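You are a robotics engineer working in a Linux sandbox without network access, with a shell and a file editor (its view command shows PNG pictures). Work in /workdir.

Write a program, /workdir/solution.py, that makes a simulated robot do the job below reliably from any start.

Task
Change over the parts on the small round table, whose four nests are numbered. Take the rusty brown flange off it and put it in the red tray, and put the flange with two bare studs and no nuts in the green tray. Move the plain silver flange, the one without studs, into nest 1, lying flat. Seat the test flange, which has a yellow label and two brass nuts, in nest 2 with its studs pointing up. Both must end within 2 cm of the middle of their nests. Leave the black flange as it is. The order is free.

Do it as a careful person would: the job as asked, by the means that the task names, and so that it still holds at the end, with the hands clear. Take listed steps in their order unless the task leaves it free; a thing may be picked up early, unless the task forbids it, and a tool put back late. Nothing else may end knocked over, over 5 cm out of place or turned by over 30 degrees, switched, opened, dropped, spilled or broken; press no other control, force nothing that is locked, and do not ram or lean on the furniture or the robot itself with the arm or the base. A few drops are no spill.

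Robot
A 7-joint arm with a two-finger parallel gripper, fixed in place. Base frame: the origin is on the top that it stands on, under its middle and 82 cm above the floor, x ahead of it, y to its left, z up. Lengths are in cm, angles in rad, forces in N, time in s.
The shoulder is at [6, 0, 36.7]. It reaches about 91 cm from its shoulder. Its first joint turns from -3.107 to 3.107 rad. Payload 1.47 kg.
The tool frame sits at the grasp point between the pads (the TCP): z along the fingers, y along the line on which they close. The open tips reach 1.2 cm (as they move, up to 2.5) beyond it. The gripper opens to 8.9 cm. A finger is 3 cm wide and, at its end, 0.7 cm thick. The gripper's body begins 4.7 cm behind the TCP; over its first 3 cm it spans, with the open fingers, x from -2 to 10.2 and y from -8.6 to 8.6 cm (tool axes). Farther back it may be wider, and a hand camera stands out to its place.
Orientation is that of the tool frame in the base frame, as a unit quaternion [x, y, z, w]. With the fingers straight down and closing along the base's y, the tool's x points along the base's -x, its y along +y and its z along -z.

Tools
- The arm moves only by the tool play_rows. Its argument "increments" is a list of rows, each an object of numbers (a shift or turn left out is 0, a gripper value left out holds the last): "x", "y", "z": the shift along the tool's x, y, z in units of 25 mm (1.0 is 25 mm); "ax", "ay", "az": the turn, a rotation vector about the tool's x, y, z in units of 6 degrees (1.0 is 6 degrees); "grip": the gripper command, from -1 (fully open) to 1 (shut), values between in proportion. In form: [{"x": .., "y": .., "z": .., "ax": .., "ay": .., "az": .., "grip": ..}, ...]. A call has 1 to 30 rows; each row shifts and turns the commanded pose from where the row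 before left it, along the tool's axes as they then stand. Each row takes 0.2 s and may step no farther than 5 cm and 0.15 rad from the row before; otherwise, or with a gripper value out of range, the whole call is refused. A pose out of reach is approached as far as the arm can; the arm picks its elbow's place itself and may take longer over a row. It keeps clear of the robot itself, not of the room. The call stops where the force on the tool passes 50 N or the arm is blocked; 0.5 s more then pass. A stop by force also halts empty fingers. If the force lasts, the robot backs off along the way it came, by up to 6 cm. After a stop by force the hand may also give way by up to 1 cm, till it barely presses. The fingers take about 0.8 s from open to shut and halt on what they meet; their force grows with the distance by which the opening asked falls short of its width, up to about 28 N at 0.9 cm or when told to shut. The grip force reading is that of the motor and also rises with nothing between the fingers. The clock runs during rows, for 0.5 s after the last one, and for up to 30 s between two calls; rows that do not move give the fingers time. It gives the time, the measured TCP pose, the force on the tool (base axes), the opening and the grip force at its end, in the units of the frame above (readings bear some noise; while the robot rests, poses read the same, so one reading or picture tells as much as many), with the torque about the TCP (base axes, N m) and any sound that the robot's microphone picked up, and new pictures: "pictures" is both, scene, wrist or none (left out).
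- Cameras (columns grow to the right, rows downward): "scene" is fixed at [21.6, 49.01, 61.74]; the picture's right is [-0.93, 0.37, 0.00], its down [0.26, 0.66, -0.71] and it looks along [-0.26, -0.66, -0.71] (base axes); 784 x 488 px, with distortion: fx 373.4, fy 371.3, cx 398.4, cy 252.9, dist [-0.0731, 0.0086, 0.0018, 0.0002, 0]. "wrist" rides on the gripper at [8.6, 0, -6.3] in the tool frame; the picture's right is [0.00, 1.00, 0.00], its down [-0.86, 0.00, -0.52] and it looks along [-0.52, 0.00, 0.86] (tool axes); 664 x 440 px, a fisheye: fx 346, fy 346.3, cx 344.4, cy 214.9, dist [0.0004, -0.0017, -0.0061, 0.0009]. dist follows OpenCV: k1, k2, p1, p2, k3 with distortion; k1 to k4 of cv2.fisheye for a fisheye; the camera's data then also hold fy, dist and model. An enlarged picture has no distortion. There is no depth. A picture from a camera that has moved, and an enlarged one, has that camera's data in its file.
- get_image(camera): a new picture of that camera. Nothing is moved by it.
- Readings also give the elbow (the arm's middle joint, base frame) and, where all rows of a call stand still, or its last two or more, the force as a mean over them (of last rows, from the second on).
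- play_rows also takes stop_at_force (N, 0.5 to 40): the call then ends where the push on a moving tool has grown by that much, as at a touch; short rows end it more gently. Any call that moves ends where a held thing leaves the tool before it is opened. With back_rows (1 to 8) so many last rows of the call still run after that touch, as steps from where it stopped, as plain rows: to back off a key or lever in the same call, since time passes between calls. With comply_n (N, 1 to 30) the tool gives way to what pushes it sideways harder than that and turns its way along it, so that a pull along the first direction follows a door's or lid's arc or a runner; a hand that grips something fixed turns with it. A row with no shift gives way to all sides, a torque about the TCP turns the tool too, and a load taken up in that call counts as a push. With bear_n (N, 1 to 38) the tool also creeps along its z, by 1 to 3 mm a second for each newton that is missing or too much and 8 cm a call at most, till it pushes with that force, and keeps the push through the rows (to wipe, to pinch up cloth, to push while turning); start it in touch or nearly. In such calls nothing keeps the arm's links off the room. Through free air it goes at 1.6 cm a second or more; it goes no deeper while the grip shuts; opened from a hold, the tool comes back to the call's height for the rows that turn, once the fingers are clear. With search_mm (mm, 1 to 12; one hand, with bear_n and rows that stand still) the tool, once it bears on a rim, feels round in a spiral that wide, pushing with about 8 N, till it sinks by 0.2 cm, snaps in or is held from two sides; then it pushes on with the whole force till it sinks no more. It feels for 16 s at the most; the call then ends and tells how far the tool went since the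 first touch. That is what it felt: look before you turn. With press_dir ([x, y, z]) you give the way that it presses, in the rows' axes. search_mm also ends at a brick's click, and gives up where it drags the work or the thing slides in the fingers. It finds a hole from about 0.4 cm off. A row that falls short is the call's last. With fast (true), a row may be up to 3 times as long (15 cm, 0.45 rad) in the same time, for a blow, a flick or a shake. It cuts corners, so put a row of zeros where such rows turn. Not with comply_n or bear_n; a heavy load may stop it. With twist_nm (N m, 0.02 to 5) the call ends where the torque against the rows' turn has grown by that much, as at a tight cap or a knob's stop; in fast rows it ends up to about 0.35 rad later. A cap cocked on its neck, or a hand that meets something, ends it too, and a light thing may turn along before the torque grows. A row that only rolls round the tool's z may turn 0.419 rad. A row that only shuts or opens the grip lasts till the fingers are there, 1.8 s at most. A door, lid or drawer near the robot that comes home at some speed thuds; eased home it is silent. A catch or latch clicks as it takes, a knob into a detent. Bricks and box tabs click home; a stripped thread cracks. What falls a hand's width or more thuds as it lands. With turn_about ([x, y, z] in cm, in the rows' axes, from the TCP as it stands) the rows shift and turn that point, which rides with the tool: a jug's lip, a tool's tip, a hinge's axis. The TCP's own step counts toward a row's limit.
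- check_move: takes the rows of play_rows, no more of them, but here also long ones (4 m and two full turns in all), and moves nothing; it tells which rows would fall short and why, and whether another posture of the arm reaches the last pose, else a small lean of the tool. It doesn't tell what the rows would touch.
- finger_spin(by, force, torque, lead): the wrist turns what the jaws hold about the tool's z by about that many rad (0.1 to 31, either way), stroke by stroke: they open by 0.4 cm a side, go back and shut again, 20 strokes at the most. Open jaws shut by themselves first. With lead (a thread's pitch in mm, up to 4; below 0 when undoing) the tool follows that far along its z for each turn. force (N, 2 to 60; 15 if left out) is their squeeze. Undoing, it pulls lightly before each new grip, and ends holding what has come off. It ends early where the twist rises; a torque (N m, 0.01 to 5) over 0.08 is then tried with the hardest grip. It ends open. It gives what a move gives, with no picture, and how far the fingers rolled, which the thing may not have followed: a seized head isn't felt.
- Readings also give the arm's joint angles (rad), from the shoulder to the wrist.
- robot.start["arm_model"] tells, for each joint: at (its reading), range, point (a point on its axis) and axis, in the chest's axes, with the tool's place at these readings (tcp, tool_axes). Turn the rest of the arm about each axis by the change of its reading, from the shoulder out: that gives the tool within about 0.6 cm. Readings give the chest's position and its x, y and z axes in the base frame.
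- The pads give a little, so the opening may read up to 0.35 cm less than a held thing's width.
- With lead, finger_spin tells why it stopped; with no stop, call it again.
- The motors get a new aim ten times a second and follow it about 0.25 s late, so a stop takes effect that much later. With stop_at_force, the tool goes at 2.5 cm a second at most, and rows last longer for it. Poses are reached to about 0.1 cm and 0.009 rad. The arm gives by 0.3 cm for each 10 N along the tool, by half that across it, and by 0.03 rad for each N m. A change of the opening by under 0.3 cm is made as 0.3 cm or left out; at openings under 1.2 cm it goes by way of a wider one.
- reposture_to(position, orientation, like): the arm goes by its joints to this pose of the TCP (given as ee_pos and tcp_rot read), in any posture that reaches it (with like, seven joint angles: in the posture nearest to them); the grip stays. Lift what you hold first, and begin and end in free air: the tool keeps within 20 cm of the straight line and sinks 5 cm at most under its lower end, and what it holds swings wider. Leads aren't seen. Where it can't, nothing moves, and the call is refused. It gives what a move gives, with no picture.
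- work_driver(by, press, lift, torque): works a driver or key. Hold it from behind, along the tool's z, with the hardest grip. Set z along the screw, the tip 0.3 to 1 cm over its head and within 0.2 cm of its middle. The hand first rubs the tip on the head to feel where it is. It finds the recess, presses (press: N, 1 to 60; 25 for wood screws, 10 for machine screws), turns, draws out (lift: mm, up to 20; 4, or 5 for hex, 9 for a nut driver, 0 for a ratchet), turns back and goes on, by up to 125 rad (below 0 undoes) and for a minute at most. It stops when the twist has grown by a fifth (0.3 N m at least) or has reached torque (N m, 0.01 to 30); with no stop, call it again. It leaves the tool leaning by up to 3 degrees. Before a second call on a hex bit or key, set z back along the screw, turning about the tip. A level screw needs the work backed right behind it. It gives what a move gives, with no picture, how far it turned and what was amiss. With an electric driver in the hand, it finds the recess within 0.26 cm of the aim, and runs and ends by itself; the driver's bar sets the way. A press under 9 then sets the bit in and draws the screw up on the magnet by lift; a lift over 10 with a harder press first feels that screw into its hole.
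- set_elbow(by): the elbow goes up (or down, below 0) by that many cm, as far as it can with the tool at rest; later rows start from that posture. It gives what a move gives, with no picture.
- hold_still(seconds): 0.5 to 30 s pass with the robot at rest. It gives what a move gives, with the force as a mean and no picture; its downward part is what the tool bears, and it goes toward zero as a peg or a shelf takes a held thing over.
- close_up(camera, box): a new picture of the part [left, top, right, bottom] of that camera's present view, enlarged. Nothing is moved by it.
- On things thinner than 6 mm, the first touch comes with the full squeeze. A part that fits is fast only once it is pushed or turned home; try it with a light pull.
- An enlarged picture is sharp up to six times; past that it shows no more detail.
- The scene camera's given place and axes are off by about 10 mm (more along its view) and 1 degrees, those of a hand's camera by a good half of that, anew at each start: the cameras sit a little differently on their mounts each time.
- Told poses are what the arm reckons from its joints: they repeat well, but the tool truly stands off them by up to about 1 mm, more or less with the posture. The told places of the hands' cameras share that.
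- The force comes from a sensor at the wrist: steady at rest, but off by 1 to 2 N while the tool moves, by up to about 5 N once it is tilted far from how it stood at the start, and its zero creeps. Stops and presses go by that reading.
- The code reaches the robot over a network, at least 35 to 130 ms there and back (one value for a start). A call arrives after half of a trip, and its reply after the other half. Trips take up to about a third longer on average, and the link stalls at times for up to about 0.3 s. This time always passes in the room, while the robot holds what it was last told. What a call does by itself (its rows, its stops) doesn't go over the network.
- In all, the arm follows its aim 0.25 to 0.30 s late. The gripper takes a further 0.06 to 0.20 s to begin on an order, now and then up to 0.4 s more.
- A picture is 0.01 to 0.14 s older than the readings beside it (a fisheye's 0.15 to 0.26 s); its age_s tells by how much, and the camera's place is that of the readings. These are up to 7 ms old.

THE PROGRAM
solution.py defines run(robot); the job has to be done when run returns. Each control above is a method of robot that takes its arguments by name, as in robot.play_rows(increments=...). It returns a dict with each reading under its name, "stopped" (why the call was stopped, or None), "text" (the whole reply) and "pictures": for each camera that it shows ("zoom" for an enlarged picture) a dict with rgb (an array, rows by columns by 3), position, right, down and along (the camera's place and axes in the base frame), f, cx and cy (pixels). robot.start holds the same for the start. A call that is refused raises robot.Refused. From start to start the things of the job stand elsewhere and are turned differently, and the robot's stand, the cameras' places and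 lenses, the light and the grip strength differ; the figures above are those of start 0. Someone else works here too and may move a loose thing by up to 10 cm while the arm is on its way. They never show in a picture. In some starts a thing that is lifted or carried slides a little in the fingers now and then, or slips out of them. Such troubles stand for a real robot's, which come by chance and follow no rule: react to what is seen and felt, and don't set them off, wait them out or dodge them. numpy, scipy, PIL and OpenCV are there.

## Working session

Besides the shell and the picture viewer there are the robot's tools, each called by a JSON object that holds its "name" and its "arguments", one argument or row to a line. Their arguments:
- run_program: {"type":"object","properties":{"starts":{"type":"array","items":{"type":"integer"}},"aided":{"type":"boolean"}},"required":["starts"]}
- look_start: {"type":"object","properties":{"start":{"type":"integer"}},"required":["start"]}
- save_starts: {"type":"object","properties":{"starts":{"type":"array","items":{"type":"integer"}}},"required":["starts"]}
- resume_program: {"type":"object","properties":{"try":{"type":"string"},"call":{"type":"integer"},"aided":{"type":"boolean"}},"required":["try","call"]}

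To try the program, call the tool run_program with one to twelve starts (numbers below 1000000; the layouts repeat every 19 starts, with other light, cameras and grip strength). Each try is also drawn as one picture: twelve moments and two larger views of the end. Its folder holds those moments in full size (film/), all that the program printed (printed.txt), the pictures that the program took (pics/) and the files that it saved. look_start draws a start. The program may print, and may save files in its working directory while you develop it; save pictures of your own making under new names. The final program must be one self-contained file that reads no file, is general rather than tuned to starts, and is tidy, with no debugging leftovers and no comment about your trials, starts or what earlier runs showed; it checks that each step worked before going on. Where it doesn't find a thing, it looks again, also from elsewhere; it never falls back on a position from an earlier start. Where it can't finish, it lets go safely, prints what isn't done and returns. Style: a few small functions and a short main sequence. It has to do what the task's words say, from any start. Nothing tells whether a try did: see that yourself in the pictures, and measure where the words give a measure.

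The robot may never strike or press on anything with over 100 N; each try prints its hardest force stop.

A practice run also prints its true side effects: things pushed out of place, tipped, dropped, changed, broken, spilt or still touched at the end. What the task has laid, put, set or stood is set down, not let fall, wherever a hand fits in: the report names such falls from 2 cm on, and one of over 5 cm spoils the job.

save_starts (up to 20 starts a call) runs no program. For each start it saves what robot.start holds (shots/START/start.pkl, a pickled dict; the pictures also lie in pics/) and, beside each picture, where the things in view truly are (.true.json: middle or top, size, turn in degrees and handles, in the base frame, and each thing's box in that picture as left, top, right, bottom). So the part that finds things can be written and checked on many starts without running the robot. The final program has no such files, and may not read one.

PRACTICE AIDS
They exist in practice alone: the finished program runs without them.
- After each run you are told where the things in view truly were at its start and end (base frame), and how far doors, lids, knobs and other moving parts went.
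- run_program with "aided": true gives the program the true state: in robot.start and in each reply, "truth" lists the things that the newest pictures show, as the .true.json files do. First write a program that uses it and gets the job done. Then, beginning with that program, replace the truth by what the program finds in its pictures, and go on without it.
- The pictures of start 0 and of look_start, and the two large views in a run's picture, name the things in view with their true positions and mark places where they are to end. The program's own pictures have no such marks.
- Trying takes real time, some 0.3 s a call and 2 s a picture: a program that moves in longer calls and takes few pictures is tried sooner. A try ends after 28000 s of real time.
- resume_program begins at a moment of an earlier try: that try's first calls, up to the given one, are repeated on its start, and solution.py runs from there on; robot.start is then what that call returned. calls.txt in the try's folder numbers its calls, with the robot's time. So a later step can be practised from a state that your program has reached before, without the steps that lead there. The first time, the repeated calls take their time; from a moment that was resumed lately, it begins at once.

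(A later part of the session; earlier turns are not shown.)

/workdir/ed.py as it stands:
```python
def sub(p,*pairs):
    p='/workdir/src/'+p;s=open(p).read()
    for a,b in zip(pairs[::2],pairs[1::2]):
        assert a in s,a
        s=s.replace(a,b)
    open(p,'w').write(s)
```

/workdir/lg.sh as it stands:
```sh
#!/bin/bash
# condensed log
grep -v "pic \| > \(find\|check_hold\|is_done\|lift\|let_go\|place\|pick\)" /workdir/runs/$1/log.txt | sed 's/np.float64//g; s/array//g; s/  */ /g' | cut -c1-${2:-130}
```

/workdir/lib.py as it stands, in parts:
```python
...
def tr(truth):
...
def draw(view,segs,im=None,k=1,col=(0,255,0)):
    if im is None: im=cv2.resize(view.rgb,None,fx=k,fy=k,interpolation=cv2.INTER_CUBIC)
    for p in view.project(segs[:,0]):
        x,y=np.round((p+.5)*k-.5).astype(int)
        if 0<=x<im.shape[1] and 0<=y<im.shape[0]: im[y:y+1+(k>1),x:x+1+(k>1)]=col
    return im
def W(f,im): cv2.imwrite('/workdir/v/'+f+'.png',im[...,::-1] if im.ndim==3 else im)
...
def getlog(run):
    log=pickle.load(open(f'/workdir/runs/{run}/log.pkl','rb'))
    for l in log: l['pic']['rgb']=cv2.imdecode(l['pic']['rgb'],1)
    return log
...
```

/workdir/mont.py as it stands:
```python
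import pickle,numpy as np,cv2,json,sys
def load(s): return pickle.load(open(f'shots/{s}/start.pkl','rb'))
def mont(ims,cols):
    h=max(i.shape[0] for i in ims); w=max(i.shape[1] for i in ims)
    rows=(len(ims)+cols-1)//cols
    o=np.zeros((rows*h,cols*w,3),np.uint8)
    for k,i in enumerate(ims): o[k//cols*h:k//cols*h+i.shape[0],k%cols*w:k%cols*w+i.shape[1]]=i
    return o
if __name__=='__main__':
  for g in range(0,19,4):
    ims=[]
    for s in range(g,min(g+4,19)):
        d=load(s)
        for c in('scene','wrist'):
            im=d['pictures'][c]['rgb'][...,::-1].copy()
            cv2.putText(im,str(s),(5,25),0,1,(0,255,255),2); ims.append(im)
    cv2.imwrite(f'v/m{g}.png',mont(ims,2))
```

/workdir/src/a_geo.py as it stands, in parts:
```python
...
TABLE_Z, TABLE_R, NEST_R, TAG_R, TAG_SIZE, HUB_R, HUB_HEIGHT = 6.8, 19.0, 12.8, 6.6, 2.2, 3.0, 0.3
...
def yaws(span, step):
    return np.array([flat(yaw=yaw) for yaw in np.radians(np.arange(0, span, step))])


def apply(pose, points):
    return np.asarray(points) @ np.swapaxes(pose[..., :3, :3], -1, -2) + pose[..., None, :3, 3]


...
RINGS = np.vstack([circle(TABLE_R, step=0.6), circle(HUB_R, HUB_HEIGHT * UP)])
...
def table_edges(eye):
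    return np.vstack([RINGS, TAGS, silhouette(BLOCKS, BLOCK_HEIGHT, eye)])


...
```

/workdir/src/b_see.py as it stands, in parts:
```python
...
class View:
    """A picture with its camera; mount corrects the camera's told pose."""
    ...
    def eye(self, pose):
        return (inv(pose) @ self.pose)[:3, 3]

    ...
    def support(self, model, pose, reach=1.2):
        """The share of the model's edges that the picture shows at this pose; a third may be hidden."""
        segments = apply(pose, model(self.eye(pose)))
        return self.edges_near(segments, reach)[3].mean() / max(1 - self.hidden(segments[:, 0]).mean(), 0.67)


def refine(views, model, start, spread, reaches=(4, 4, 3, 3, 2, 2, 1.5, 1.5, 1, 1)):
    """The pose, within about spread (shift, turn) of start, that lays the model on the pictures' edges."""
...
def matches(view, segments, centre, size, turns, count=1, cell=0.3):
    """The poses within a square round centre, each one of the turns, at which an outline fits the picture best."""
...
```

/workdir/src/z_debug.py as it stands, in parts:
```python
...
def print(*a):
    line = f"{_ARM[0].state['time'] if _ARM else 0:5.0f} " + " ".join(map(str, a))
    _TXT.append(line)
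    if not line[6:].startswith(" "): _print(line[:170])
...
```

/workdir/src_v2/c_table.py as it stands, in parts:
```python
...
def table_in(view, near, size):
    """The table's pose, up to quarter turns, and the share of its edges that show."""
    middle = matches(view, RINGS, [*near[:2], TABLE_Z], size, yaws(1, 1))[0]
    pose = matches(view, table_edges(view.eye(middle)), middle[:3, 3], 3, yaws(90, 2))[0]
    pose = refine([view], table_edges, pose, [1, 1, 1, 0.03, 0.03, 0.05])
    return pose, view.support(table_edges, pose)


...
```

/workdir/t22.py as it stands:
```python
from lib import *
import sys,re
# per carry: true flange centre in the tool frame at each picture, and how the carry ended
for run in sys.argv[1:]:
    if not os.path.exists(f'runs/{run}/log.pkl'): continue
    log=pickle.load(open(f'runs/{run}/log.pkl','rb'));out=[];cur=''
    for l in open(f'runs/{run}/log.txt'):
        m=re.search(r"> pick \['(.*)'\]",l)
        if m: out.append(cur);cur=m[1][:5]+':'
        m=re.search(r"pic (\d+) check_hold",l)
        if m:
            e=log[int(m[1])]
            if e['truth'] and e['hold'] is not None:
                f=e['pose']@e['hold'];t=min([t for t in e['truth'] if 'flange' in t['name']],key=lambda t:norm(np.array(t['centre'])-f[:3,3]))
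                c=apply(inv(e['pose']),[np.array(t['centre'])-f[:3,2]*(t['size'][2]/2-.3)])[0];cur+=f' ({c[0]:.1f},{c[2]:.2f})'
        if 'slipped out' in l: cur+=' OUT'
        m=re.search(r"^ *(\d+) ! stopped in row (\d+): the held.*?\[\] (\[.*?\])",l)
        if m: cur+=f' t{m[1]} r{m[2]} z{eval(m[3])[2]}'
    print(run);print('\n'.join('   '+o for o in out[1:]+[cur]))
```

{"name": "run_program", "arguments": {
  "starts": [34,2,4,5,8,9],
  "aided": true
}}

```text
start 34: the program ran to its end; ended at 504 s after 224 calls; force stops 0; side effects: none; picture: runs/011_start34/film.png
truly, at the start (base frame, cm): rusty flange middle [47.5, -28.7, 7.1], turned 180.0 degrees; red scrap tray top [32.7, -3.7, 0.3], turned -107.0 degrees; zinc-plated flange middle [60.3, -41.5, 7.1], turned 90.0 degrees; round table nest one top [47.5, -28.7, 6.8], turned 180.0 degrees; bare studded flange middle [34.7, -41.2, 8.5], turned -90.0 degrees; green tray top [66.3, -10.1, 0.3], turned 104.0 degrees; studded test flange middle [90.3, -2.6, 1.7], turned 180.0 degrees; round table nest two top [34.7, -41.5, 6.8], turned -90.0 degrees; blackened flange middle [47.5, -54.3, 7.1], turned 0.0 degrees; small round table middle [47.5, -41.5, 6.2], turned to -0.0 degrees (shut 0.0, open 360.0); green tray middle [66.3, -10.1, 2.0], turned 104.0 degrees; round table power switch middle [25.2, -23.1, 5.2], turned to 0.0 degrees (shut 0.0, open 90.0); red scrap tray middle [32.7, -3.7, 4.5], turned -107.0 degrees; round table index button middle [19.1, -23.1, 4.5], slid to -0.0 (shut 0.0, open 0.4)
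truly, at the end (base frame, cm): rusty flange middle [33.8, 0.3, 0.7], turned -150.0 degrees; red scrap tray top [32.7, -3.7, 0.3], turned -107.0 degrees; zinc-plated flange middle [47.7, -28.7, 7.1], turned 180.0 degrees; round table nest one top [47.5, -28.7, 6.8], turned 180.0 degrees; bare studded flange middle [67.4, -12.0, 2.1], turned -91.0 degrees; green tray top [67.4, -8.8, 0.3], turned 107.0 degrees; studded test flange middle [34.7, -41.5, 8.5], turned 90.0 degrees; round table nest two top [34.7, -41.5, 6.8], turned -90.0 degrees; blackened flange middle [47.5, -54.3, 7.1], turned 0.0 degrees; brass nut middle [34.8, -36.9, 7.8], turned 90.0 degrees; brass nut middle [34.7, -46.1, 7.8], turned 90.0 degrees; round table power switch middle [25.2, -23.1, 5.2], turned to 0.0 degrees (shut 0.0, open 90.0); round table index button middle [19.1, -23.1, 4.5], slid to -0.0 (shut 0.0, open 0.4); small round table middle [47.5, -41.5, 6.2], turned to 0.0 degrees (shut 0.0, open 360.0); scale power button middle [7.8, -43.6, 4.1], slid to -0.0 (shut 0.0, open 0.4); stud middle [7.5, -31.1, 2.0], turned -177.0 degrees
truly, parts that move: small round table turns from 0 (shut) to 360 (open) degrees: -0 at the start, -0 to -0 on the way, 0 at the end; round table power switch turns from 0 (shut) to 90 (open) degrees: 0 at the start, 0 to 0 on the way, 0 at the end; round table index button slides from 0 (shut) to 4 (open) mm: -0 at the start, -0 to -0 on the way, -0 at the end; scale power button slides from 0 (shut) to 4 (open) mm: -0 at the start, -0 to -0 on the way, -0 at the end; scale pan slides from 0 (shut) to 8 (open) mm: -0 at the start, -0 to -0 on the way, -0 at the end; scale tare button slides from 0 (shut) to 4 (open) mm: -0 at the start, -0 to -0 on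 the way, -0 at the end
  117 ! stopped in row 4: the held thing left the tool; the commanded pose is now the measured one [] [34.7, -41.46, 9.72] [-0.5, -0.4, 1.9] [-1.061, 0.469, 0.094, 2.204,
  117 Trouble: the flange slipped out
  159 ! stopped in row 6: the held thing left the tool; the commanded pose is now the measured one [] [46.96, -34.69, 13.64] [-0.3, 0.1, 0.5] [-0.714, 0.494, 0.012, 1.962
  159 Trouble: the flange slipped out
  210 ! stopped in row 7: the held thing left the tool; the commanded pose is now the measured one [] [54.64, -27.18, 12.28] [-0.7, 0.2, 0.3] [-0.529, 0.571, 0.026, 1.885
  210 Trouble: the flange slipped out
  248 ! stopped in row 5: the held thing left the tool; the commanded pose is now the measured one [] [58.74, -21.98, 12.26] [-0.7, 0.1, 0.6] [-0.398, 0.625, 0.014, 1.787
  248 Trouble: the flange slipped out
  504 All four flanges are in place.

start 2: the program ran to its end; ended at 329 s after 148 calls; force stops 0; side effects: none; picture: runs/011_start2/film.png
truly, at the start (base frame, cm): rusty flange middle [31.1, -2.8, 7.4], turned 20.0 degrees; red scrap tray top [0.5, -35.6, 0.3], turned -94.0 degrees; zinc-plated flange middle [41.5, 10.3, 7.1], turned 180.0 degrees; round table nest one top [28.7, -2.5, 6.8], turned -90.0 degrees; bare studded flange middle [42.1, -17.9, 8.9], turned 131.0 degrees; green tray top [24.6, 21.1, 0.3], turned -8.0 degrees; studded test flange middle [3.8, 27.1, 1.7], turned -90.0 degrees; round table nest two top [41.5, -15.3, 6.8], turned 0.0 degrees; blackened flange middle [54.3, -2.5, 7.1], turned 90.0 degrees; grey tray middle [50.0, 34.0, 2.0], turned -90.0 degrees; small round table middle [41.5, -2.5, 6.2], turned to 0.0 degrees (shut 0.0, open 360.0); green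 tray middle [24.6, 21.1, 2.0], turned -8.0 degrees
truly, at the end (base frame, cm): rusty flange middle [0.3, -37.6, 0.7], turned -119.0 degrees; red scrap tray top [0.5, -35.6, 0.3], turned -94.0 degrees; zinc-plated flange middle [28.8, -2.6, 7.1], turned 91.0 degrees; round table nest one top [28.7, -2.5, 6.8], turned -90.0 degrees; bare studded flange middle [24.8, 21.2, 2.1], turned -149.0 degrees; green tray top [24.7, 21.1, 0.3], turned -8.0 degrees; studded test flange middle [41.7, -15.3, 8.5], turned -179.0 degrees; round table nest two top [41.5, -15.3, 6.8], turned 0.0 degrees; blackened flange middle [54.3, -2.5, 7.1], turned 90.0 degrees; brass nut middle [46.3, -15.2, 7.8], turned -179.0 degrees; brass nut middle [37.1, -15.3, 7.8], turned -179.0 degrees; small round table middle [41.5, -2.5, 6.2], turned to 0.0 degrees (shut 0.0, open 360.0); round table power switch middle [23.1, -24.8, 5.2], turned to 0.0 degrees (shut 0.0, open 90.0); round table index button middle [23.1, -30.9, 4.5], slid to -0.0 (shut 0.0, open 0.4); scale pan middle [54.2, -40.0, 4.9], slid to -0.0 (shut 0.0, open 0.8)
truly, parts that move: small round table turns from 0 (shut) to 360 (open) degrees: 0 at the start, 0 to 0 on the way, 0 at the end; round table power switch turns from 0 (shut) to 90 (open) degrees: 0 at the start, 0 to 0 on the way, 0 at the end; round table index button slides from 0 (shut) to 4 (open) mm: -0 at the start, -0 to -0 on the way, -0 at the end; scale power button slides from 0 (shut) to 4 (open) mm: -0 at the start, -0 to -0 on the way, -0 at the end; scale pan slides from 0 (shut) to 8 (open) mm: -0 at the start, -0 to -0 on the way, -0 at the end; scale tare button slides from 0 (shut) to 4 (open) mm: -0 at the start, -0 to -0 on the way, -0 at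 the end; gauge plunger slides from 0 (shut) to 70 (open) mm: 0 at the start, 0 to 0 on the way, 0 at the end
  329 All four flanges are in place.

start 4: the program ran to its end; ended at 369 s after 161 calls; force stops 0; side effects: none; picture: runs/011_start4/film.png
truly, at the start (base frame, cm): rusty flange middle [32.2, 1.5, 7.1], turned 158.0 degrees; red scrap tray top [2.8, -37.7, 0.3], turned -165.0 degrees; zinc-plated flange middle [38.3, 12.3, 7.1], turned 180.0 degrees; round table nest one top [28.7, -2.5, 6.8], turned -90.0 degrees; bare studded flange middle [44.5, -12.1, 8.7], turned 90.0 degrees; green tray top [27.4, 37.8, 0.3], turned -83.0 degrees; studded test flange middle [7.6, 36.4, 1.7], turned -90.0 degrees; round table nest two top [41.5, -15.3, 6.8], turned 0.0 degrees; blackened flange middle [54.3, -2.5, 7.1], turned 90.0 degrees; grey tray middle [50.0, 34.0, 2.0], turned -90.0 degrees; green tray middle [27.4, 37.8, 2.0], turned -83.0 degrees; small round table middle [41.5, -2.5, 6.2], turned to -0.0 degrees (shut 0.0, open 360.0)
truly, at the end (base frame, cm): rusty flange middle [-1.3, -38.9, 0.7], turned 60.0 degrees; red scrap tray top [2.8, -37.7, 0.3], turned -165.0 degrees; zinc-plated flange middle [28.7, -2.5, 7.1], turned 91.0 degrees; round table nest one top [28.7, -2.5, 6.8], turned -90.0 degrees; bare studded flange middle [27.6, 36.0, 2.1], turned -149.0 degrees; green tray top [27.4, 37.8, 0.3], turned -83.0 degrees; studded test flange middle [41.7, -15.2, 8.5], turned -180.0 degrees; round table nest two top [41.5, -15.3, 6.8], turned 0.0 degrees; blackened flange middle [54.3, -2.5, 7.1], turned 90.0 degrees; brass nut middle [46.3, -15.2, 7.8], turned -180.0 degrees; brass nut middle [37.1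, -15.3, 7.8], turned -180.0 degrees; small round table middle [41.5, -2.5, 6.2], turned to 0.0 degrees (shut 0.0, open 360.0); round table power switch middle [23.1, -24.8, 5.2], turned to 0.0 degrees (shut 0.0, open 90.0); round table index button middle [23.1, -30.9, 4.5], slid to -0.0 (shut 0.0, open 0.4); scale pan middle [54.2, -40.0, 4.9], slid to -0.0 (shut 0.0, open 0.8)
truly, parts that move: small round table turns from 0 (shut) to 360 (open) degrees: -0 at the start, -0 to -0 on the way, 0 at the end; round table power switch turns from 0 (shut) to 90 (open) degrees: 0 at the start, 0 to 0 on the way, 0 at the end; round table index button slides from 0 (shut) to 4 (open) mm: -0 at the start, -0 to -0 on the way, -0 at the end; scale power button slides from 0 (shut) to 4 (open) mm: -0 at the start, -0 to -0 on the way, -0 at the end; scale pan slides from 0 (shut) to 8 (open) mm: -0 at the start, -0 to -0 on the way, -0 at the end; scale tare button slides from 0 (shut) to 4 (open) mm: -0 at the start, -0 to -0 on the way, -0 at the end
  192 ! stopped in row 11: the held thing left the tool; the commanded pose is now the measured one [] [31.53, -0.69, 13.05] [0.0, -0.6, 0.2] [0.138, -0.262, -0.208, 3.00
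  192 Trouble: the flange slipped out
  369 All four flanges are in place.

start 5: the program ran to its end; ended at 350 s after 149 calls; force stops 0; side effects: none; picture: runs/011_start5/film.png
truly, at the start (base frame, cm): rusty flange middle [30.7, 14.4, 7.1], turned -122.0 degrees; zinc-plated flange middle [38.2, 32.4, 7.1], turned 180.0 degrees; round table nest one top [28.7, 17.5, 6.8], turned -90.0 degrees; bare studded flange middle [37.3, 1.7, 8.5], turned -179.0 degrees; green tray top [25.7, 48.1, 0.3], turned 84.0 degrees; studded test flange middle [8.2, 41.8, 1.7], turned -90.0 degrees; round table nest two top [41.5, 4.7, 6.8], turned 0.0 degrees; blackened flange middle [54.3, 17.5, 7.1], turned 90.0 degrees; brass nut middle [8.2, 37.2, 1.0], turned -90.0 degrees; brass nut middle [8.2, 46.4, 1.0], turned -90.0 degrees; green tray middle [25.7, 48.1, 2.0], turned 84.0 degrees
truly, at the end (base frame, cm): rusty flange middle [10.4, -33.6, 0.7], turned 120.0 degrees; zinc-plated flange middle [28.7, 17.6, 7.1], turned -90.0 degrees; round table nest one top [28.7, 17.5, 6.8], turned -90.0 degrees; bare studded flange middle [25.6, 46.3, 2.1], turned -90.0 degrees; green tray top [25.7, 48.1, 0.3], turned 84.0 degrees; studded test flange middle [41.6, 4.7, 8.5], turned 178.0 degrees; round table nest two top [41.5, 4.7, 6.8], turned 0.0 degrees; blackened flange middle [54.3, 17.5, 7.1], turned 90.0 degrees; brass nut middle [46.2, 4.6, 7.8], turned 178.0 degrees; brass nut middle [37.0, 4.9, 7.8], turned 178.0 degrees; small round table middle [41.5, 17.5, 6.2], turned to -0.0 degrees (shut 0.0, open 360.0); round table power switch middle [23.1, -4.8, 5.2], turned to 0.0 degrees (shut 0.0, open 90.0); scale pan middle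 [54.2, -20.0, 4.9], slid to -0.0 (shut 0.0, open 0.8)
truly, parts that move: small round table turns from 0 (shut) to 360 (open) degrees: -0 at the start, -0 to -0 on the way, -0 at the end; round table power switch turns from 0 (shut) to 90 (open) degrees: 0 at the start, 0 to 0 on the way, 0 at the end; round table index button slides from 0 (shut) to 4 (open) mm: -0 at the start, -0 to -0 on the way, -0 at the end; scale power button slides from 0 (shut) to 4 (open) mm: -0 at the start, -0 to -0 on the way, -0 at the end; scale pan slides from 0 (shut) to 8 (open) mm: -0 at the start, -0 to -0 on the way, -0 at the end; gauge plunger slides from 0 (shut) to 70 (open) mm: 0 at the start, 0 to 0 on the way, 0 at the end; scale tare button slides from 0 (shut) to 4 (open) mm: -0 at the start, -0 to -0 on the way, -0 at the end
  350 All four flanges are in place.

start 8: the program ran to its end; ended at 241 s after 85 calls; force stops 0; side effects: height gauge was pushed out of place; stud was pushed out of place; stud was pushed out of place; stud was pushed out of place; stud was pushed out of place; hole gauge was pushed out of place; picture: runs/011_start8/film.png
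truly, at the start (base frame, cm): rusty flange middle [31.8, 3.1, 7.5], turned 58.0 degrees; zinc-plated flange middle [41.5, 15.3, 7.1], turned 180.0 degrees; round table nest one top [28.7, 2.5, 6.8], turned -90.0 degrees; bare studded flange middle [41.2, -10.3, 8.5], turned 0.0 degrees; green tray top [24.5, 32.7, 0.3], turned 62.0 degrees; studded test flange middle [-5.7, 39.5, 1.7], turned -90.0 degrees; round table nest two top [41.5, -10.3, 6.8], turned 0.0 degrees; blackened flange middle [54.3, 2.5, 7.1], turned 90.0 degrees; grey tray middle [50.0, 39.0, 2.0], turned -90.0 degrees; green tray middle [24.5, 32.7, 2.0], turned 62.0 degrees; small round table middle [41.5, 2.5, 6.2], turned to -0.0 degrees (shut 0.0, open 360.0)
truly, at the end (base frame, cm): rusty flange middle [31.8, 3.1, 7.5], turned 58.0 degrees; red scrap tray top [7.0, -34.8, 0.3], turned -85.0 degrees; zinc-plated flange middle [41.5, 15.3, 7.1], turned 180.0 degrees; round table nest one top [28.7, 2.5, 6.8], turned -90.0 degrees; bare studded flange middle [41.2, -10.3, 8.5], turned 0.0 degrees; green tray top [24.5, 32.7, 0.3], turned 62.0 degrees; studded test flange middle [-5.7, 39.5, 1.7], turned -90.0 degrees; round table nest two top [41.5, -10.3, 6.8], turned 0.0 degrees; blackened flange middle [54.3, 2.5, 7.1], turned 90.0 degrees; red scrap tray middle [7.0, -34.8, 4.5], turned -85.0 degrees; round table index button middle [23.1, -25.9, 4.5], slid to -0.0 (shut 0.0, open 0.4); gauge plunger middle [35.4, -65.3, 19.9], slid to 1.47 (shut 0.0, open 7.0); round table power switch middle [23.1, -19.8, 5.2], turned to 0.0 degrees (shut 0.0, open 90.0); stud middle [29.9, -38.9, 2.1], turned 88.0 degrees
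truly, parts that move: small round table turns from 0 (shut) to 360 (open) degrees: -0 at the start, -0 to -0 on the way, -0 at the end; round table power switch turns from 0 (shut) to 90 (open) degrees: 0 at the start, 0 to 0 on the way, 0 at the end; round table index button slides from 0 (shut) to 4 (open) mm: -0 at the start, -0 to -0 on the way, -0 at the end; scale power button slides from 0 (shut) to 4 (open) mm: -0 at the start, -0 to -0 on the way, -0 at the end; scale pan slides from 0 (shut) to 8 (open) mm: -0 at the start, -0 to -0 on the way, -0 at the end; scale tare button slides from 0 (shut) to 4 (open) mm: -0 at the start, -0 to -0 on the way, -0 at the end; gauge plunger slides from 0 (shut) to 70 (open) mm: 0 at the start, 0 to 14.7 on the way, 14.7 at the end; slide table slides from 0 (shut) to 40 (open) mm: -0 at the start, -0 to -0 on the way, -0 at the end
   95 Trouble: the arm fell short
  232 Trouble: the round table is nowhere to be seen
  241 Not done: the rusty flange has not been set down in red tray.
Not done: the bare-studded flange has not been set down in green tray.
Not done: the plain flange has

start 9: the program ran to its end; ended at 502 s after 229 calls; force stops 0; side effects: none; picture: runs/011_start9/film.png
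truly, at the start (base frame, cm): rusty flange middle [32.7, -2.4, 7.4], turned 51.0 degrees; red scrap tray top [4.5, -47.3, 0.3], turned 63.0 degrees; zinc-plated flange middle [41.5, 10.3, 7.1], turned 180.0 degrees; round table nest one top [28.7, -2.5, 6.8], turned -90.0 degrees; bare studded flange middle [41.1, -15.2, 8.5], turned 0.0 degrees; green tray top [27.0, 24.4, 0.3], turned -79.0 degrees; studded test flange middle [7.8, 27.7, 1.7], turned -90.0 degrees; round table nest two top [41.5, -15.3, 6.8], turned 0.0 degrees; blackened flange middle [54.3, -2.5, 7.1], turned 90.0 degrees; small round table middle [41.5, -2.5, 6.2], turned to -0.0 degrees (shut 0.0, open 360.0); green tray middle [27.0, 24.4, 2.0], turned -79.0 degrees; round table power switch middle [23.1, -24.8, 5.2], turned to 0.0 degrees (shut 0.0, open 90.0); grey tray middle [50.0, 34.0, 2.0], turned -90.0 degrees
truly, at the end (base frame, cm): rusty flange middle [6.4, -44.0, 0.7], turned -60.0 degrees; red scrap tray top [4.5, -47.3, 0.3], turned 63.0 degrees; zinc-plated flange middle [28.8, -2.6, 7.1], turned 91.0 degrees; round table nest one top [28.7, -2.5, 6.8], turned -90.0 degrees; bare studded flange middle [27.0, 24.7, 2.1], turned 60.0 degrees; green tray top [27.0, 24.4, 0.3], turned -79.0 degrees; studded test flange middle [41.5, -15.3, 8.5], turned 179.0 degrees; round table nest two top [41.5, -15.3, 6.8], turned 0.0 degrees; blackened flange middle [54.3, -2.5, 7.1], turned 90.0 degrees; brass nut middle [46.1, -15.3, 7.8], turned 179.0 degrees; brass nut middle [36.9, -15.2, 7.8], turned 179.0 degrees; small round table middle [41.5, -2.5, 6.2], turned to -0.0 degrees (shut 0.0, open 360.0); round table power switch middle [23.1, -24.8, 5.2], turned to 0.0 degrees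 (shut 0.0, open 90.0); round table index button middle [23.1, -30.9, 4.5], slid to -0.0 (shut 0.0, open 0.4); scale pan middle [54.2, -40.0, 4.9], slid to -0.0 (shut 0.0, open 0.8)
truly, parts that move: small round table turns from 0 (shut) to 360 (open) degrees: -0 at the start, -0 to -0 on the way, -0 at the end; round table power switch turns from 0 (shut) to 90 (open) degrees: 0 at the start, 0 to 0 on the way, 0 at the end; round table index button slides from 0 (shut) to 4 (open) mm: -0 at the start, -0 to -0 on the way, -0 at the end; scale power button slides from 0 (shut) to 4 (open) mm: -0 at the start, -0 to -0 on the way, -0 at the end; scale pan slides from 0 (shut) to 8 (open) mm: -0 at the start, -0 to -0 on the way, -0 at the end; scale tare button slides from 0 (shut) to 4 (open) mm: -0 at the start, -0 to -0 on the way, -0 at the end
   54 Trouble: the rusty flange is no longer where it was
  159 ! stopped in row 4: the held thing left the tool; the commanded pose is now the measured one [] [41.64, -15.46, 9.51] [0.3, -0.1, -0.3] [0.115, 0.286, -0.468, 2.534
  159 Trouble: the flange slipped out
  258 ! stopped in row 13: the held thing left the tool; the commanded pose is now the measured one [] [29.82, -2.18, 12.67] [0.2, 0.1, 0.1] [-0.312, -0.298, 0.297, 3.042
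  258 Trouble: the flange slipped out
  351 ! stopped in row 25: the held thing left the tool; the commanded pose is now the measured one [] [41.86, -15.77, 13.31] [-0.3, -0.5, 0.1] [-0.229, 0.129, -0.175, 2.
  351 Trouble: the flange slipped out
  387 ! stopped in row 7: the held thing left the tool; the commanded pose is now the measured one [] [42.82, -15.9, 11.27] [-0.6, -0.2, -0.1] [-0.443, 0.19, 0.03, 2.609,
  387 Trouble: the flange slipped out
  502 All four flanges are in place.
```

```bash
cd /workdir; grep -v " > " runs/011_start8/log.txt | cut -c1-100 | head -16; cat > t24.py <<'E'
from lib import *
import sys
log=getlog('011_start8');ims=[]
T=tr(log[0]['truth']+log[1]['truth']+log[2]['truth'])['table']
for i in range(6):
    v=View(log[i]['pic']);p,s=table_in(v,T[:3,3],70 if i==0 else 10);print(i,p[:3,3],round(s,2),v.rgb.mean((0,1)))
    ims.append(cv2.resize(draw(v,apply(p,table_edges(v.eye(p)))[::2]),None,fx=.75,fy=.75))
W('a',mont(ims,3))
E
python t24.py; ls runs/011_start8/pics | head -4
```

```text
   11   pic 0 find_table [50.43, 2.53, 34.59, 3.55, 0.26] elbow [8.7, -0.71, 66.3] J [0.4, -0.1, -0.
   15   pic 1 find_table [34.44, -0.52, 23.82, -69.64, 0.34] elbow [-4.48, -2.59, 64.4] J [0.2, -0.5
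   20   pic 2 find_table [49.44, 6.72, 23.84, 79.13, 0.41] elbow [11.79, 1.2, 65.91] J [0.6, 0.0, -0
   25   pic 3 find_table [51.36, -0.01, 28.21, 0.23, 0.36] elbow [11.21, -0.09, 66.01] J [0.5, -0.0,
   28   pic 4 find_table [34.49, -0.55, 23.96, -69.8, 0.23] elbow [-4.21, -4.91, 64.19] J [0.3, -0.6
   34   pic 5 find_table [49.47, 6.78, 23.97, 79.45, 0.23] elbow [11.59, 1.31, 65.91] J [0.8, 0.0, -
   39   pic 6 find_table [38.02, 32.08, 28.38, 45.03, 0.26] elbow [9.59, 3.49, 65.99] J [1.1, -0.0, 
   44   pic 7 find_table [37.96, -32.15, 28.19, -45.13, 0.26] elbow [9.7, -3.71, 66.0] J [0.2, -0.0,
   50   pic 8 find_table [76.33, 0.08, 29.24, -0.12, 10.21] elbow [29.7, 4.31, 54.21] J [0.3, 0.8, -
   54   pic 9 find_table [55.55, 49.67, 29.29, 45.1, 10.04] elbow [20.82, 18.4, 54.91] J [1.0, 0.7, 
   61   pic 10 find_table [55.98, -49.71, 28.92, -44.74, 9.89] elbow [27.19, -12.91, 53.13] J [-0.4,
   72   pic 11 find_table [6.3, 45.52, 28.29, 89.68, 0.16] elbow [6.11, 5.29, 66.01] J [1.3, 0.0, 0.
   81   pic 12 find_table [6.34, -45.51, 28.14, -89.35, 0.23] elbow [6.29, -5.39, 66.01] J [-0.4, 0.
   95 Trouble: the arm fell short
  108   pic 13 find_table [50.43, 2.67, 34.55, 3.44, 0.11] elbow [8.69, -1.9, 66.32] J [0.7, -0.1, -
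  112   pic 14 find_table [34.44, -0.51, 23.87, -69.48, 0.16] elbow [-4.3, -7.11, 63.7] J [0.4, -0.6
0 [41.07  3.03  4.7 ] 0.75 [97.32 89.48 79.52]
1 [41.64  3.08  4.94] 0.6 [91.93 86.44 77.98]
2 [41.36  2.75  5.77] 0.33 [96.16 88.37 77.62]
3 [41.1   3.01  4.8 ] 0.7 [103.91  95.47  85.  ]
4 [41.6   3.1   4.94] 0.58 [102.13  95.98  86.73]
5 [41.44  2.87  5.9 ] 0.34 [90.34 83.02 72.89]
000_scene.json
000_scene.png
000_wrist.json
000_wrist.png
```

View /workdir/v/a.png

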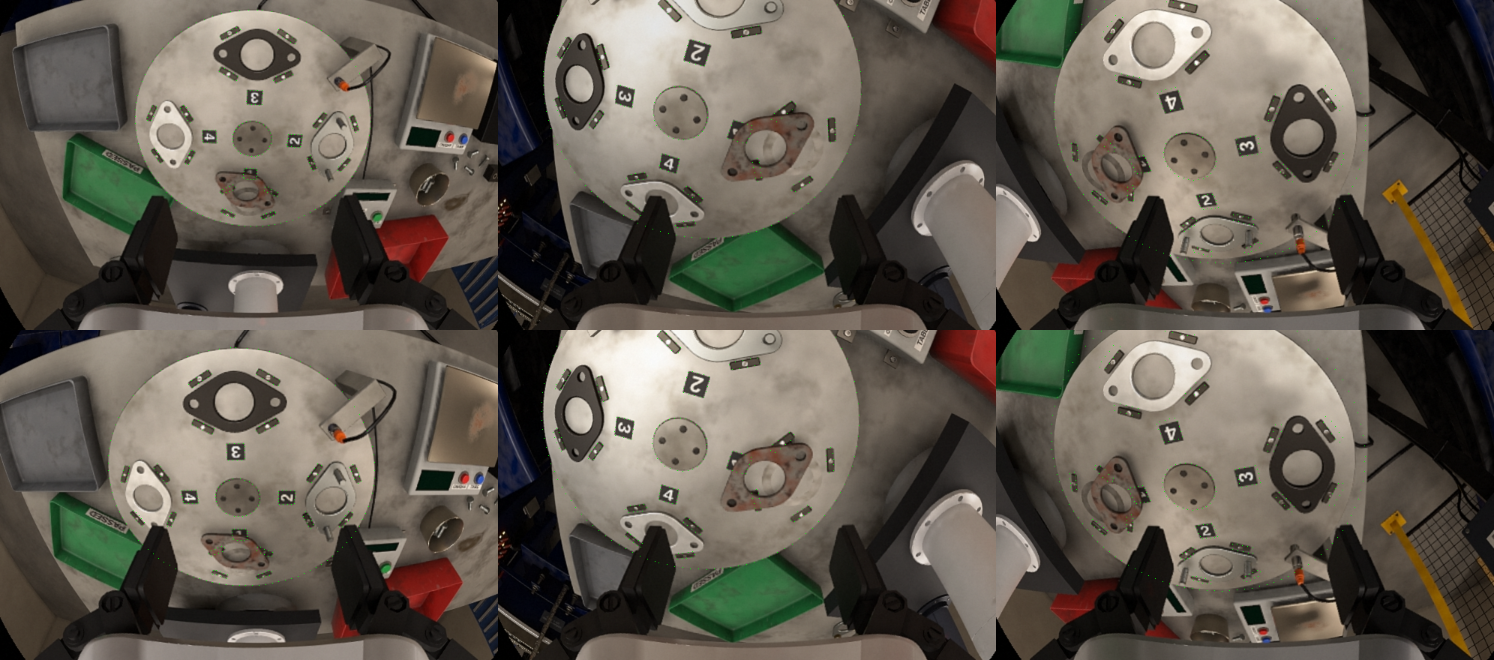

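```bash
cd /workdir; python - <<'E'
from ed import sub
sub('c_table.py','''    middle = matches(view, RINGS, [*near[:2], TABLE_Z], size, yaws(1, 1))[0]
    pose = matches(view, table_edges(view.eye(middle)), middle[:3, 3], 3, yaws(90, 2))[0]
    pose = refine([view], table_edges, pose, [1, 1, 1, 0.03, 0.03, 0.05])
    return pose, view.support(table_edges, pose)
''','''    fits = []
    for error in (0, -1.3, 1.3, -2.6, 2.6):
        middle = matches(view, RINGS, [*near[:2], TABLE_Z + error], size, yaws(1, 1))[0]
        pose = matches(view, table_edges(view.eye(middle)), middle[:3, 3], 3, yaws(90, 2))[0]
        pose = refine([view], table_edges, pose, [1, 1, 1, 0.03, 0.03, 0.05], (6, 5, 4, 4, 3, 3, 2, 2, 1.5, 1.5, 1, 1))
        fits.append((pose, view.support(table_edges, pose)))
        if fits[-1][1] > 0.55:
            break
    return max(fits, key=lambda fit: fit[1])
''')
E
python t24.py; cat > t25.py <<'E'
from lib import *
allt=pickle.load(open('allt.pkl','rb'));out=[];t0=time.time()
for s in sorted(map(int,os.listdir('shots'))):
    d=pickle.load(open(f'shots/{s}/start.pkl','rb'));T=tr(list(allt[s].values()))['table'] if s in allt else tr(list(allt[s%19].values()))['table']
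    r=[]
    for k,p in d['pictures'].items():
        q,sc=table_in(View(p),(30,0),170);r.append(f"{k[0]}{sc:.2f}{'' if norm((q-T)[:2,3])<5 else 'X'}"+(f"({q[2,3]-6.8:+.1f})" if k=='wrist' and sc>.4 else ''))
    out.append(f'{s}:'+','.join(r))
print(' '.join(out),time.time()-t0)
E
python t25.py
```

```text
0 [41.07  3.03  4.7 ] 0.75 [97.32 89.48 79.52]
1 [41.65  3.12  4.85] 0.63 [91.93 86.44 77.98]
2 [41.01  2.32  4.93] 0.58 [96.16 88.37 77.62]
3 [41.06  3.01  4.75] 0.71 [103.91  95.47  85.  ]
4 [41.61  3.14  4.84] 0.64 [102.13  95.98  86.73]
5 [40.98  2.25  4.78] 0.66 [90.34 83.02 72.89]
0:s0.72,w0.53(-0.1) 1:s0.76,w0.71(-0.0) 2:s0.72,w0.52(-0.5) 3:s0.72,w0.69(-0.3) 4:s0.70,w0.68(-1.0) 5:s0.76,w0.63(+0.7) 6:s0.71,w0.64(-0.9) 7:s0.66,w0.70(-0.8) 8:s0.69,w0.66(-2.0) 9:s0.67,w0.57(-0.5) 10:s0.67,w0.57(-0.4) 11:s0.73,w0.59(-1.1) 12:s0.70,w0.69(-0.5) 13:s0.71,w0.52(+0.2) 14:s0.72,w0.60(-0.3) 15:s0.69,w0.73(-0.1) 16:s0.67,w0.58(+0.2) 17:s0.70,w0.63(+0.5) 18:s0.71,w0.63(-0.7) 19:s0.71,w0.58(+0.0) 20:s0.75,w0.67(+0.9) 21:s0.68,w0.56(-1.0) 22:s0.68,w0.63(-1.0) 23:s0.67,w0.59(-0.1) 24:s0.74,w0.62(+0.8) 25:s0.71,w0.66(-0.4) 26:s0.70,w0.70(-0.2) 27:s0.68,w0.61(-0.1) 28:s0.66,w0.59(-0.7) 29:s0.70,w0.61(-0.5) 30:s0.72,w0.61(+1.0) 31:s0.69,w0.65(+0.5) 32:s0.75,w0.57(-0.4) 33:s0.75,w0.57(+0.1) 34:s0.72,w0.67(-0.3) 35:s0.73,w0.60(-0.2) 36:s0.70,w0.61(+0.1) 37:s0.72,w0.60(-0.6) 51:s0.71,w0.48(+0.1) 66.92720341682434
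```

```bash
cd /workdir; ./lg.sh 011_start34 130 | sed -n 12,72p | cut -c1-120; python t22.py 011_start34 011_start2 011_start4 011_start5 011_start9
```

```text
 93 find [66.21, -10.22, 0.0, 103.91, 0.0]
 103 find [34.7, -41.19, 6.86, 90.23, 0.44]
 103 grasp cost 1.7 ((7.1), (1.3), ([ 34.7, -41.5, 8.8, -34.5, 8. , -0. ]))
 117 ! stopped in row 4: the held thing left the tool; the commanded pose is now the measured one [] [34.7, -41.46, 9.72
 117 Trouble: the flange slipped out
 131 find [66.23, -10.2, 0.0, 103.83, 0.0]
 141 find [34.68, -41.18, 6.83, 90.35, 0.36]
 141 grasp cost 1.8 ((7.1), (0.8), ([ 34.6, -41.7, 8.7, -43.1, 0. , 0.2]))
 157 check_hold ([-0.63, 0.01, 1.81, 171.41, 0.66], 7.24, [-0.5, 0.2, -1.6])
 159 ! stopped in row 6: the held thing left the tool; the commanded pose is now the measured one [] [46.96, -34.69, 13.
 159 Trouble: the flange slipped out
 172 find [66.21, -10.22, 0.0, 103.93, 0.0]
 193 find [41.06, -38.08, 7.0, 106.22, 2.97]
 193 grasp cost 1.1 ((7.1), (1.0), ([ 41.1, -38. , 8.9, -0.5, 0. , 2.6]))
 207 check_hold ([-0.1, 0.06, 1.77, -152.53, 1.73], 7.16, [-0.7, 0.4, -2.3])
 210 ! stopped in row 7: the held thing left the tool; the commanded pose is now the measured one [] [54.64, -27.18, 12.
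 210 Trouble: the flange slipped out
 222 find [66.24, -10.22, 0.0, 103.93, 0.0]
 231 find [51.2, -30.67, 7.07, 125.12, 3.05]
 231 grasp cost 0.8 ((7.1), (0.7), ([ 51.3, -30.6, 8.9, -20.9, 0. , 2.9]))
 239 felt short 0.13 [51.28, -30.54, 10.08] [-0.6, 0.4, 0.8]
 246 check_hold ([-0.09, 0.06, 1.83, -178.88, 1.17], 7.13, [-0.8, 0.0, -1.4])
 248 ! stopped in row 5: the held thing left the tool; the commanded pose is now the measured one [] [58.74, -21.98, 12.
 248 Trouble: the flange slipped out
 261 find [66.61, -10.01, 0.0, 104.97, 0.0]
 270 fallen 0.63 [ 56.1 -23.3 3.5 72.8]
 270 find [56.07, -23.33, 3.52, 140.78, 72.76]
 270 grasp cost 9.9 ((0.8), (5.4), ([ 54.4, -17.8, 5.1, 68.8, -22.9, 5.1]))
 292 felt short 0.14 [54.59, -17.24, 6.29] [-0.5, -0.4, 0.7]
 297 felt short 0.12 [54.52, -17.82, 5.81] [0.3, 0.5, 0.1]
 299 check_hold ([-1.98, 4.64, 3.54, -94.08, 40.57], 0.94, [-1.1, -0.4, -0.9])
 304 check_hold ([-1.31, 4.45, 4.35, -106.23, 33.84], 0.94, [-0.2, 0.0, -1.2])
 309 check_hold ([-1.18, 4.36, 4.34, -105.32, 38.53], 0.94, [-0.1, 0.1, -1.4])
 312 felt short 1.67 [66.93, -7.22, 5.12] [-0.2, -0.2, -0.9]
 327 find [67.39, -12.02, 0.34, 88.45, 0.21]
 331 find [67.39, -8.85, 0.0, 106.66, 0.0]
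 331 is_done True
 344 find [60.23, -41.55, 6.74, 89.78, 0.58]
 344 grasp cost 0.9 ((7.1), (1.0), ([ 60.2, -41.6, 8.7, -52.8, 0. , 0.6]))
 359 check_hold ([-0.04, 0.03, 1.82, 179.87, 0.35], 7.13, [-0.1, 0.1, -0.7])
 363 check_hold ([-0.14, 0.08, 1.99, 179.51, 0.37], 7.09, [-0.2, -0.2, -1.0])
 366 check_hold ([-0.13, 0.1, 2.06, 179.66, 0.13], 7.09, [-0.2, -0.1, -1.1])
 370 felt short 1.06 [47.62, -28.71, 8.93] [-0.4, 0.0, -0.8]
 384 find [47.63, -28.79, 6.8, -0.31, 0.75]
 384 seat [-0.18 -0.01 0. 0.23 0.75]
 384 is_done True
 400 find [90.2, -2.71, -0.04, -0.08, 0.1]
 400 grasp cost 15.6 ((1.8), (13.1), ([88.5, -0.6, 2.8, 22.7, 46. , -0.1]))
 414 felt short 0.16 [88.48, -0.63, 3.62] [-0.3, -0.3, -1.8]
 416 check_hold ([-1.76, 2.89, 2.48, 32.48, 47.99], 1.51, [-0.2, -0.2, -1.8])
 423 check_hold ([-1.98, 2.79, 2.86, 32.22, 48.3], 1.51, [0.3, -0.3, -1.4])
 426 check_hold ([-1.99, 2.79, 2.89, 31.35, 47.5], 1.51, [-0.2, -0.2, -1.7])
 430 felt short 0.88 [37.16, -39.57, 9.93] [0.0, 0.0, -0.9]
 450 find [34.74, -41.55, 6.95, 89.88, 0.75]
 450 seat [0.03 0.04 0.15 0.14 0.75]
 450 is_done True
 461 find [33.8, 0.29, 0.44, 30.11, 0.6]
 466 find [32.51, -3.64, 0.0, 73.13, 0.0]
 466 is_done True
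 474 find [67.37, -12.0, 0.33, 88.56, 0.55]
 478 find [67.32, -8.82, 0.0, 106.71, 0.0]
011_start34
   rusty: (0.0,1.53) (-0.0,1.53) (0.0,1.57)
   bare-: t117 r4 z9.72 OUT
   bare-: (-0.6,1.54) t159 r6 z13.64 OUT
   bare-: (-0.0,1.54) t210 r7 z12.28 OUT
   bare-: (-0.0,1.57) t248 r5 z12.26 OUT
   bare-: (-1.6,3.50) (-0.7,4.46) (-0.6,4.56)
   plain: (-0.1,1.53) (0.0,1.81) (0.0,1.75)
   test : (-1.3,2.41) (-1.7,2.77) (-1.7,2.73)
011_start2
   rusty: (0.2,1.48) (0.1,1.49) (0.1,1.45)
   bare-: (0.2,1.26) (0.2,1.30) (0.2,1.32)
   plain: (0.3,1.48) (0.2,1.53) (0.2,1.50)
   test : (-1.3,1.58) (-1.3,1.53) (-1.3,1.55)
011_start4
   rusty: (0.1,1.52) (0.1,1.55) (0.1,1.53)
   bare-: (0.0,1.50) (-0.0,1.77) (-0.0,1.73)
   plain: (-0.4,1.57) t192 r11 z13.05 OUT
   plain: (0.1,1.39) (-0.0,1.42) (0.0,1.39)
   test : (0.1,1.55) (0.1,1.76) (0.1,1.85)
011_start5
   rusty: (-0.0,1.62) (0.0,1.56) (0.0,1.54)
   bare-: (-0.5,1.56) (-0.6,1.55) (-0.5,1.53)
   plain: (-0.6,1.63) (-0.5,1.57) (-0.4,1.52)
   test : (-0.1,1.61) (-0.0,1.67) (-0.1,1.62)
011_start9
   rusty:
   rusty: (-0.0,1.61) (-0.1,1.52) (0.0,1.50)
   bare-: t159 r4 z9.51 OUT
   bare-: (-0.4,1.52) (-0.5,1.61) (-0.5,1.54)
   plain: (0.0,1.65) t258 r13 z12.67 OUT
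   plain: (-0.1,1.65) (-0.1,1.69) (-0.1,1.64)
   test : (-0.4,1.51) t351 r25 z13.31 OUT
   test : (-1.4,1.62) t387 r7 z11.27 OUT
   test : (-0.0,1.74) (-0.1,1.76) (-0.1,1.75)
```

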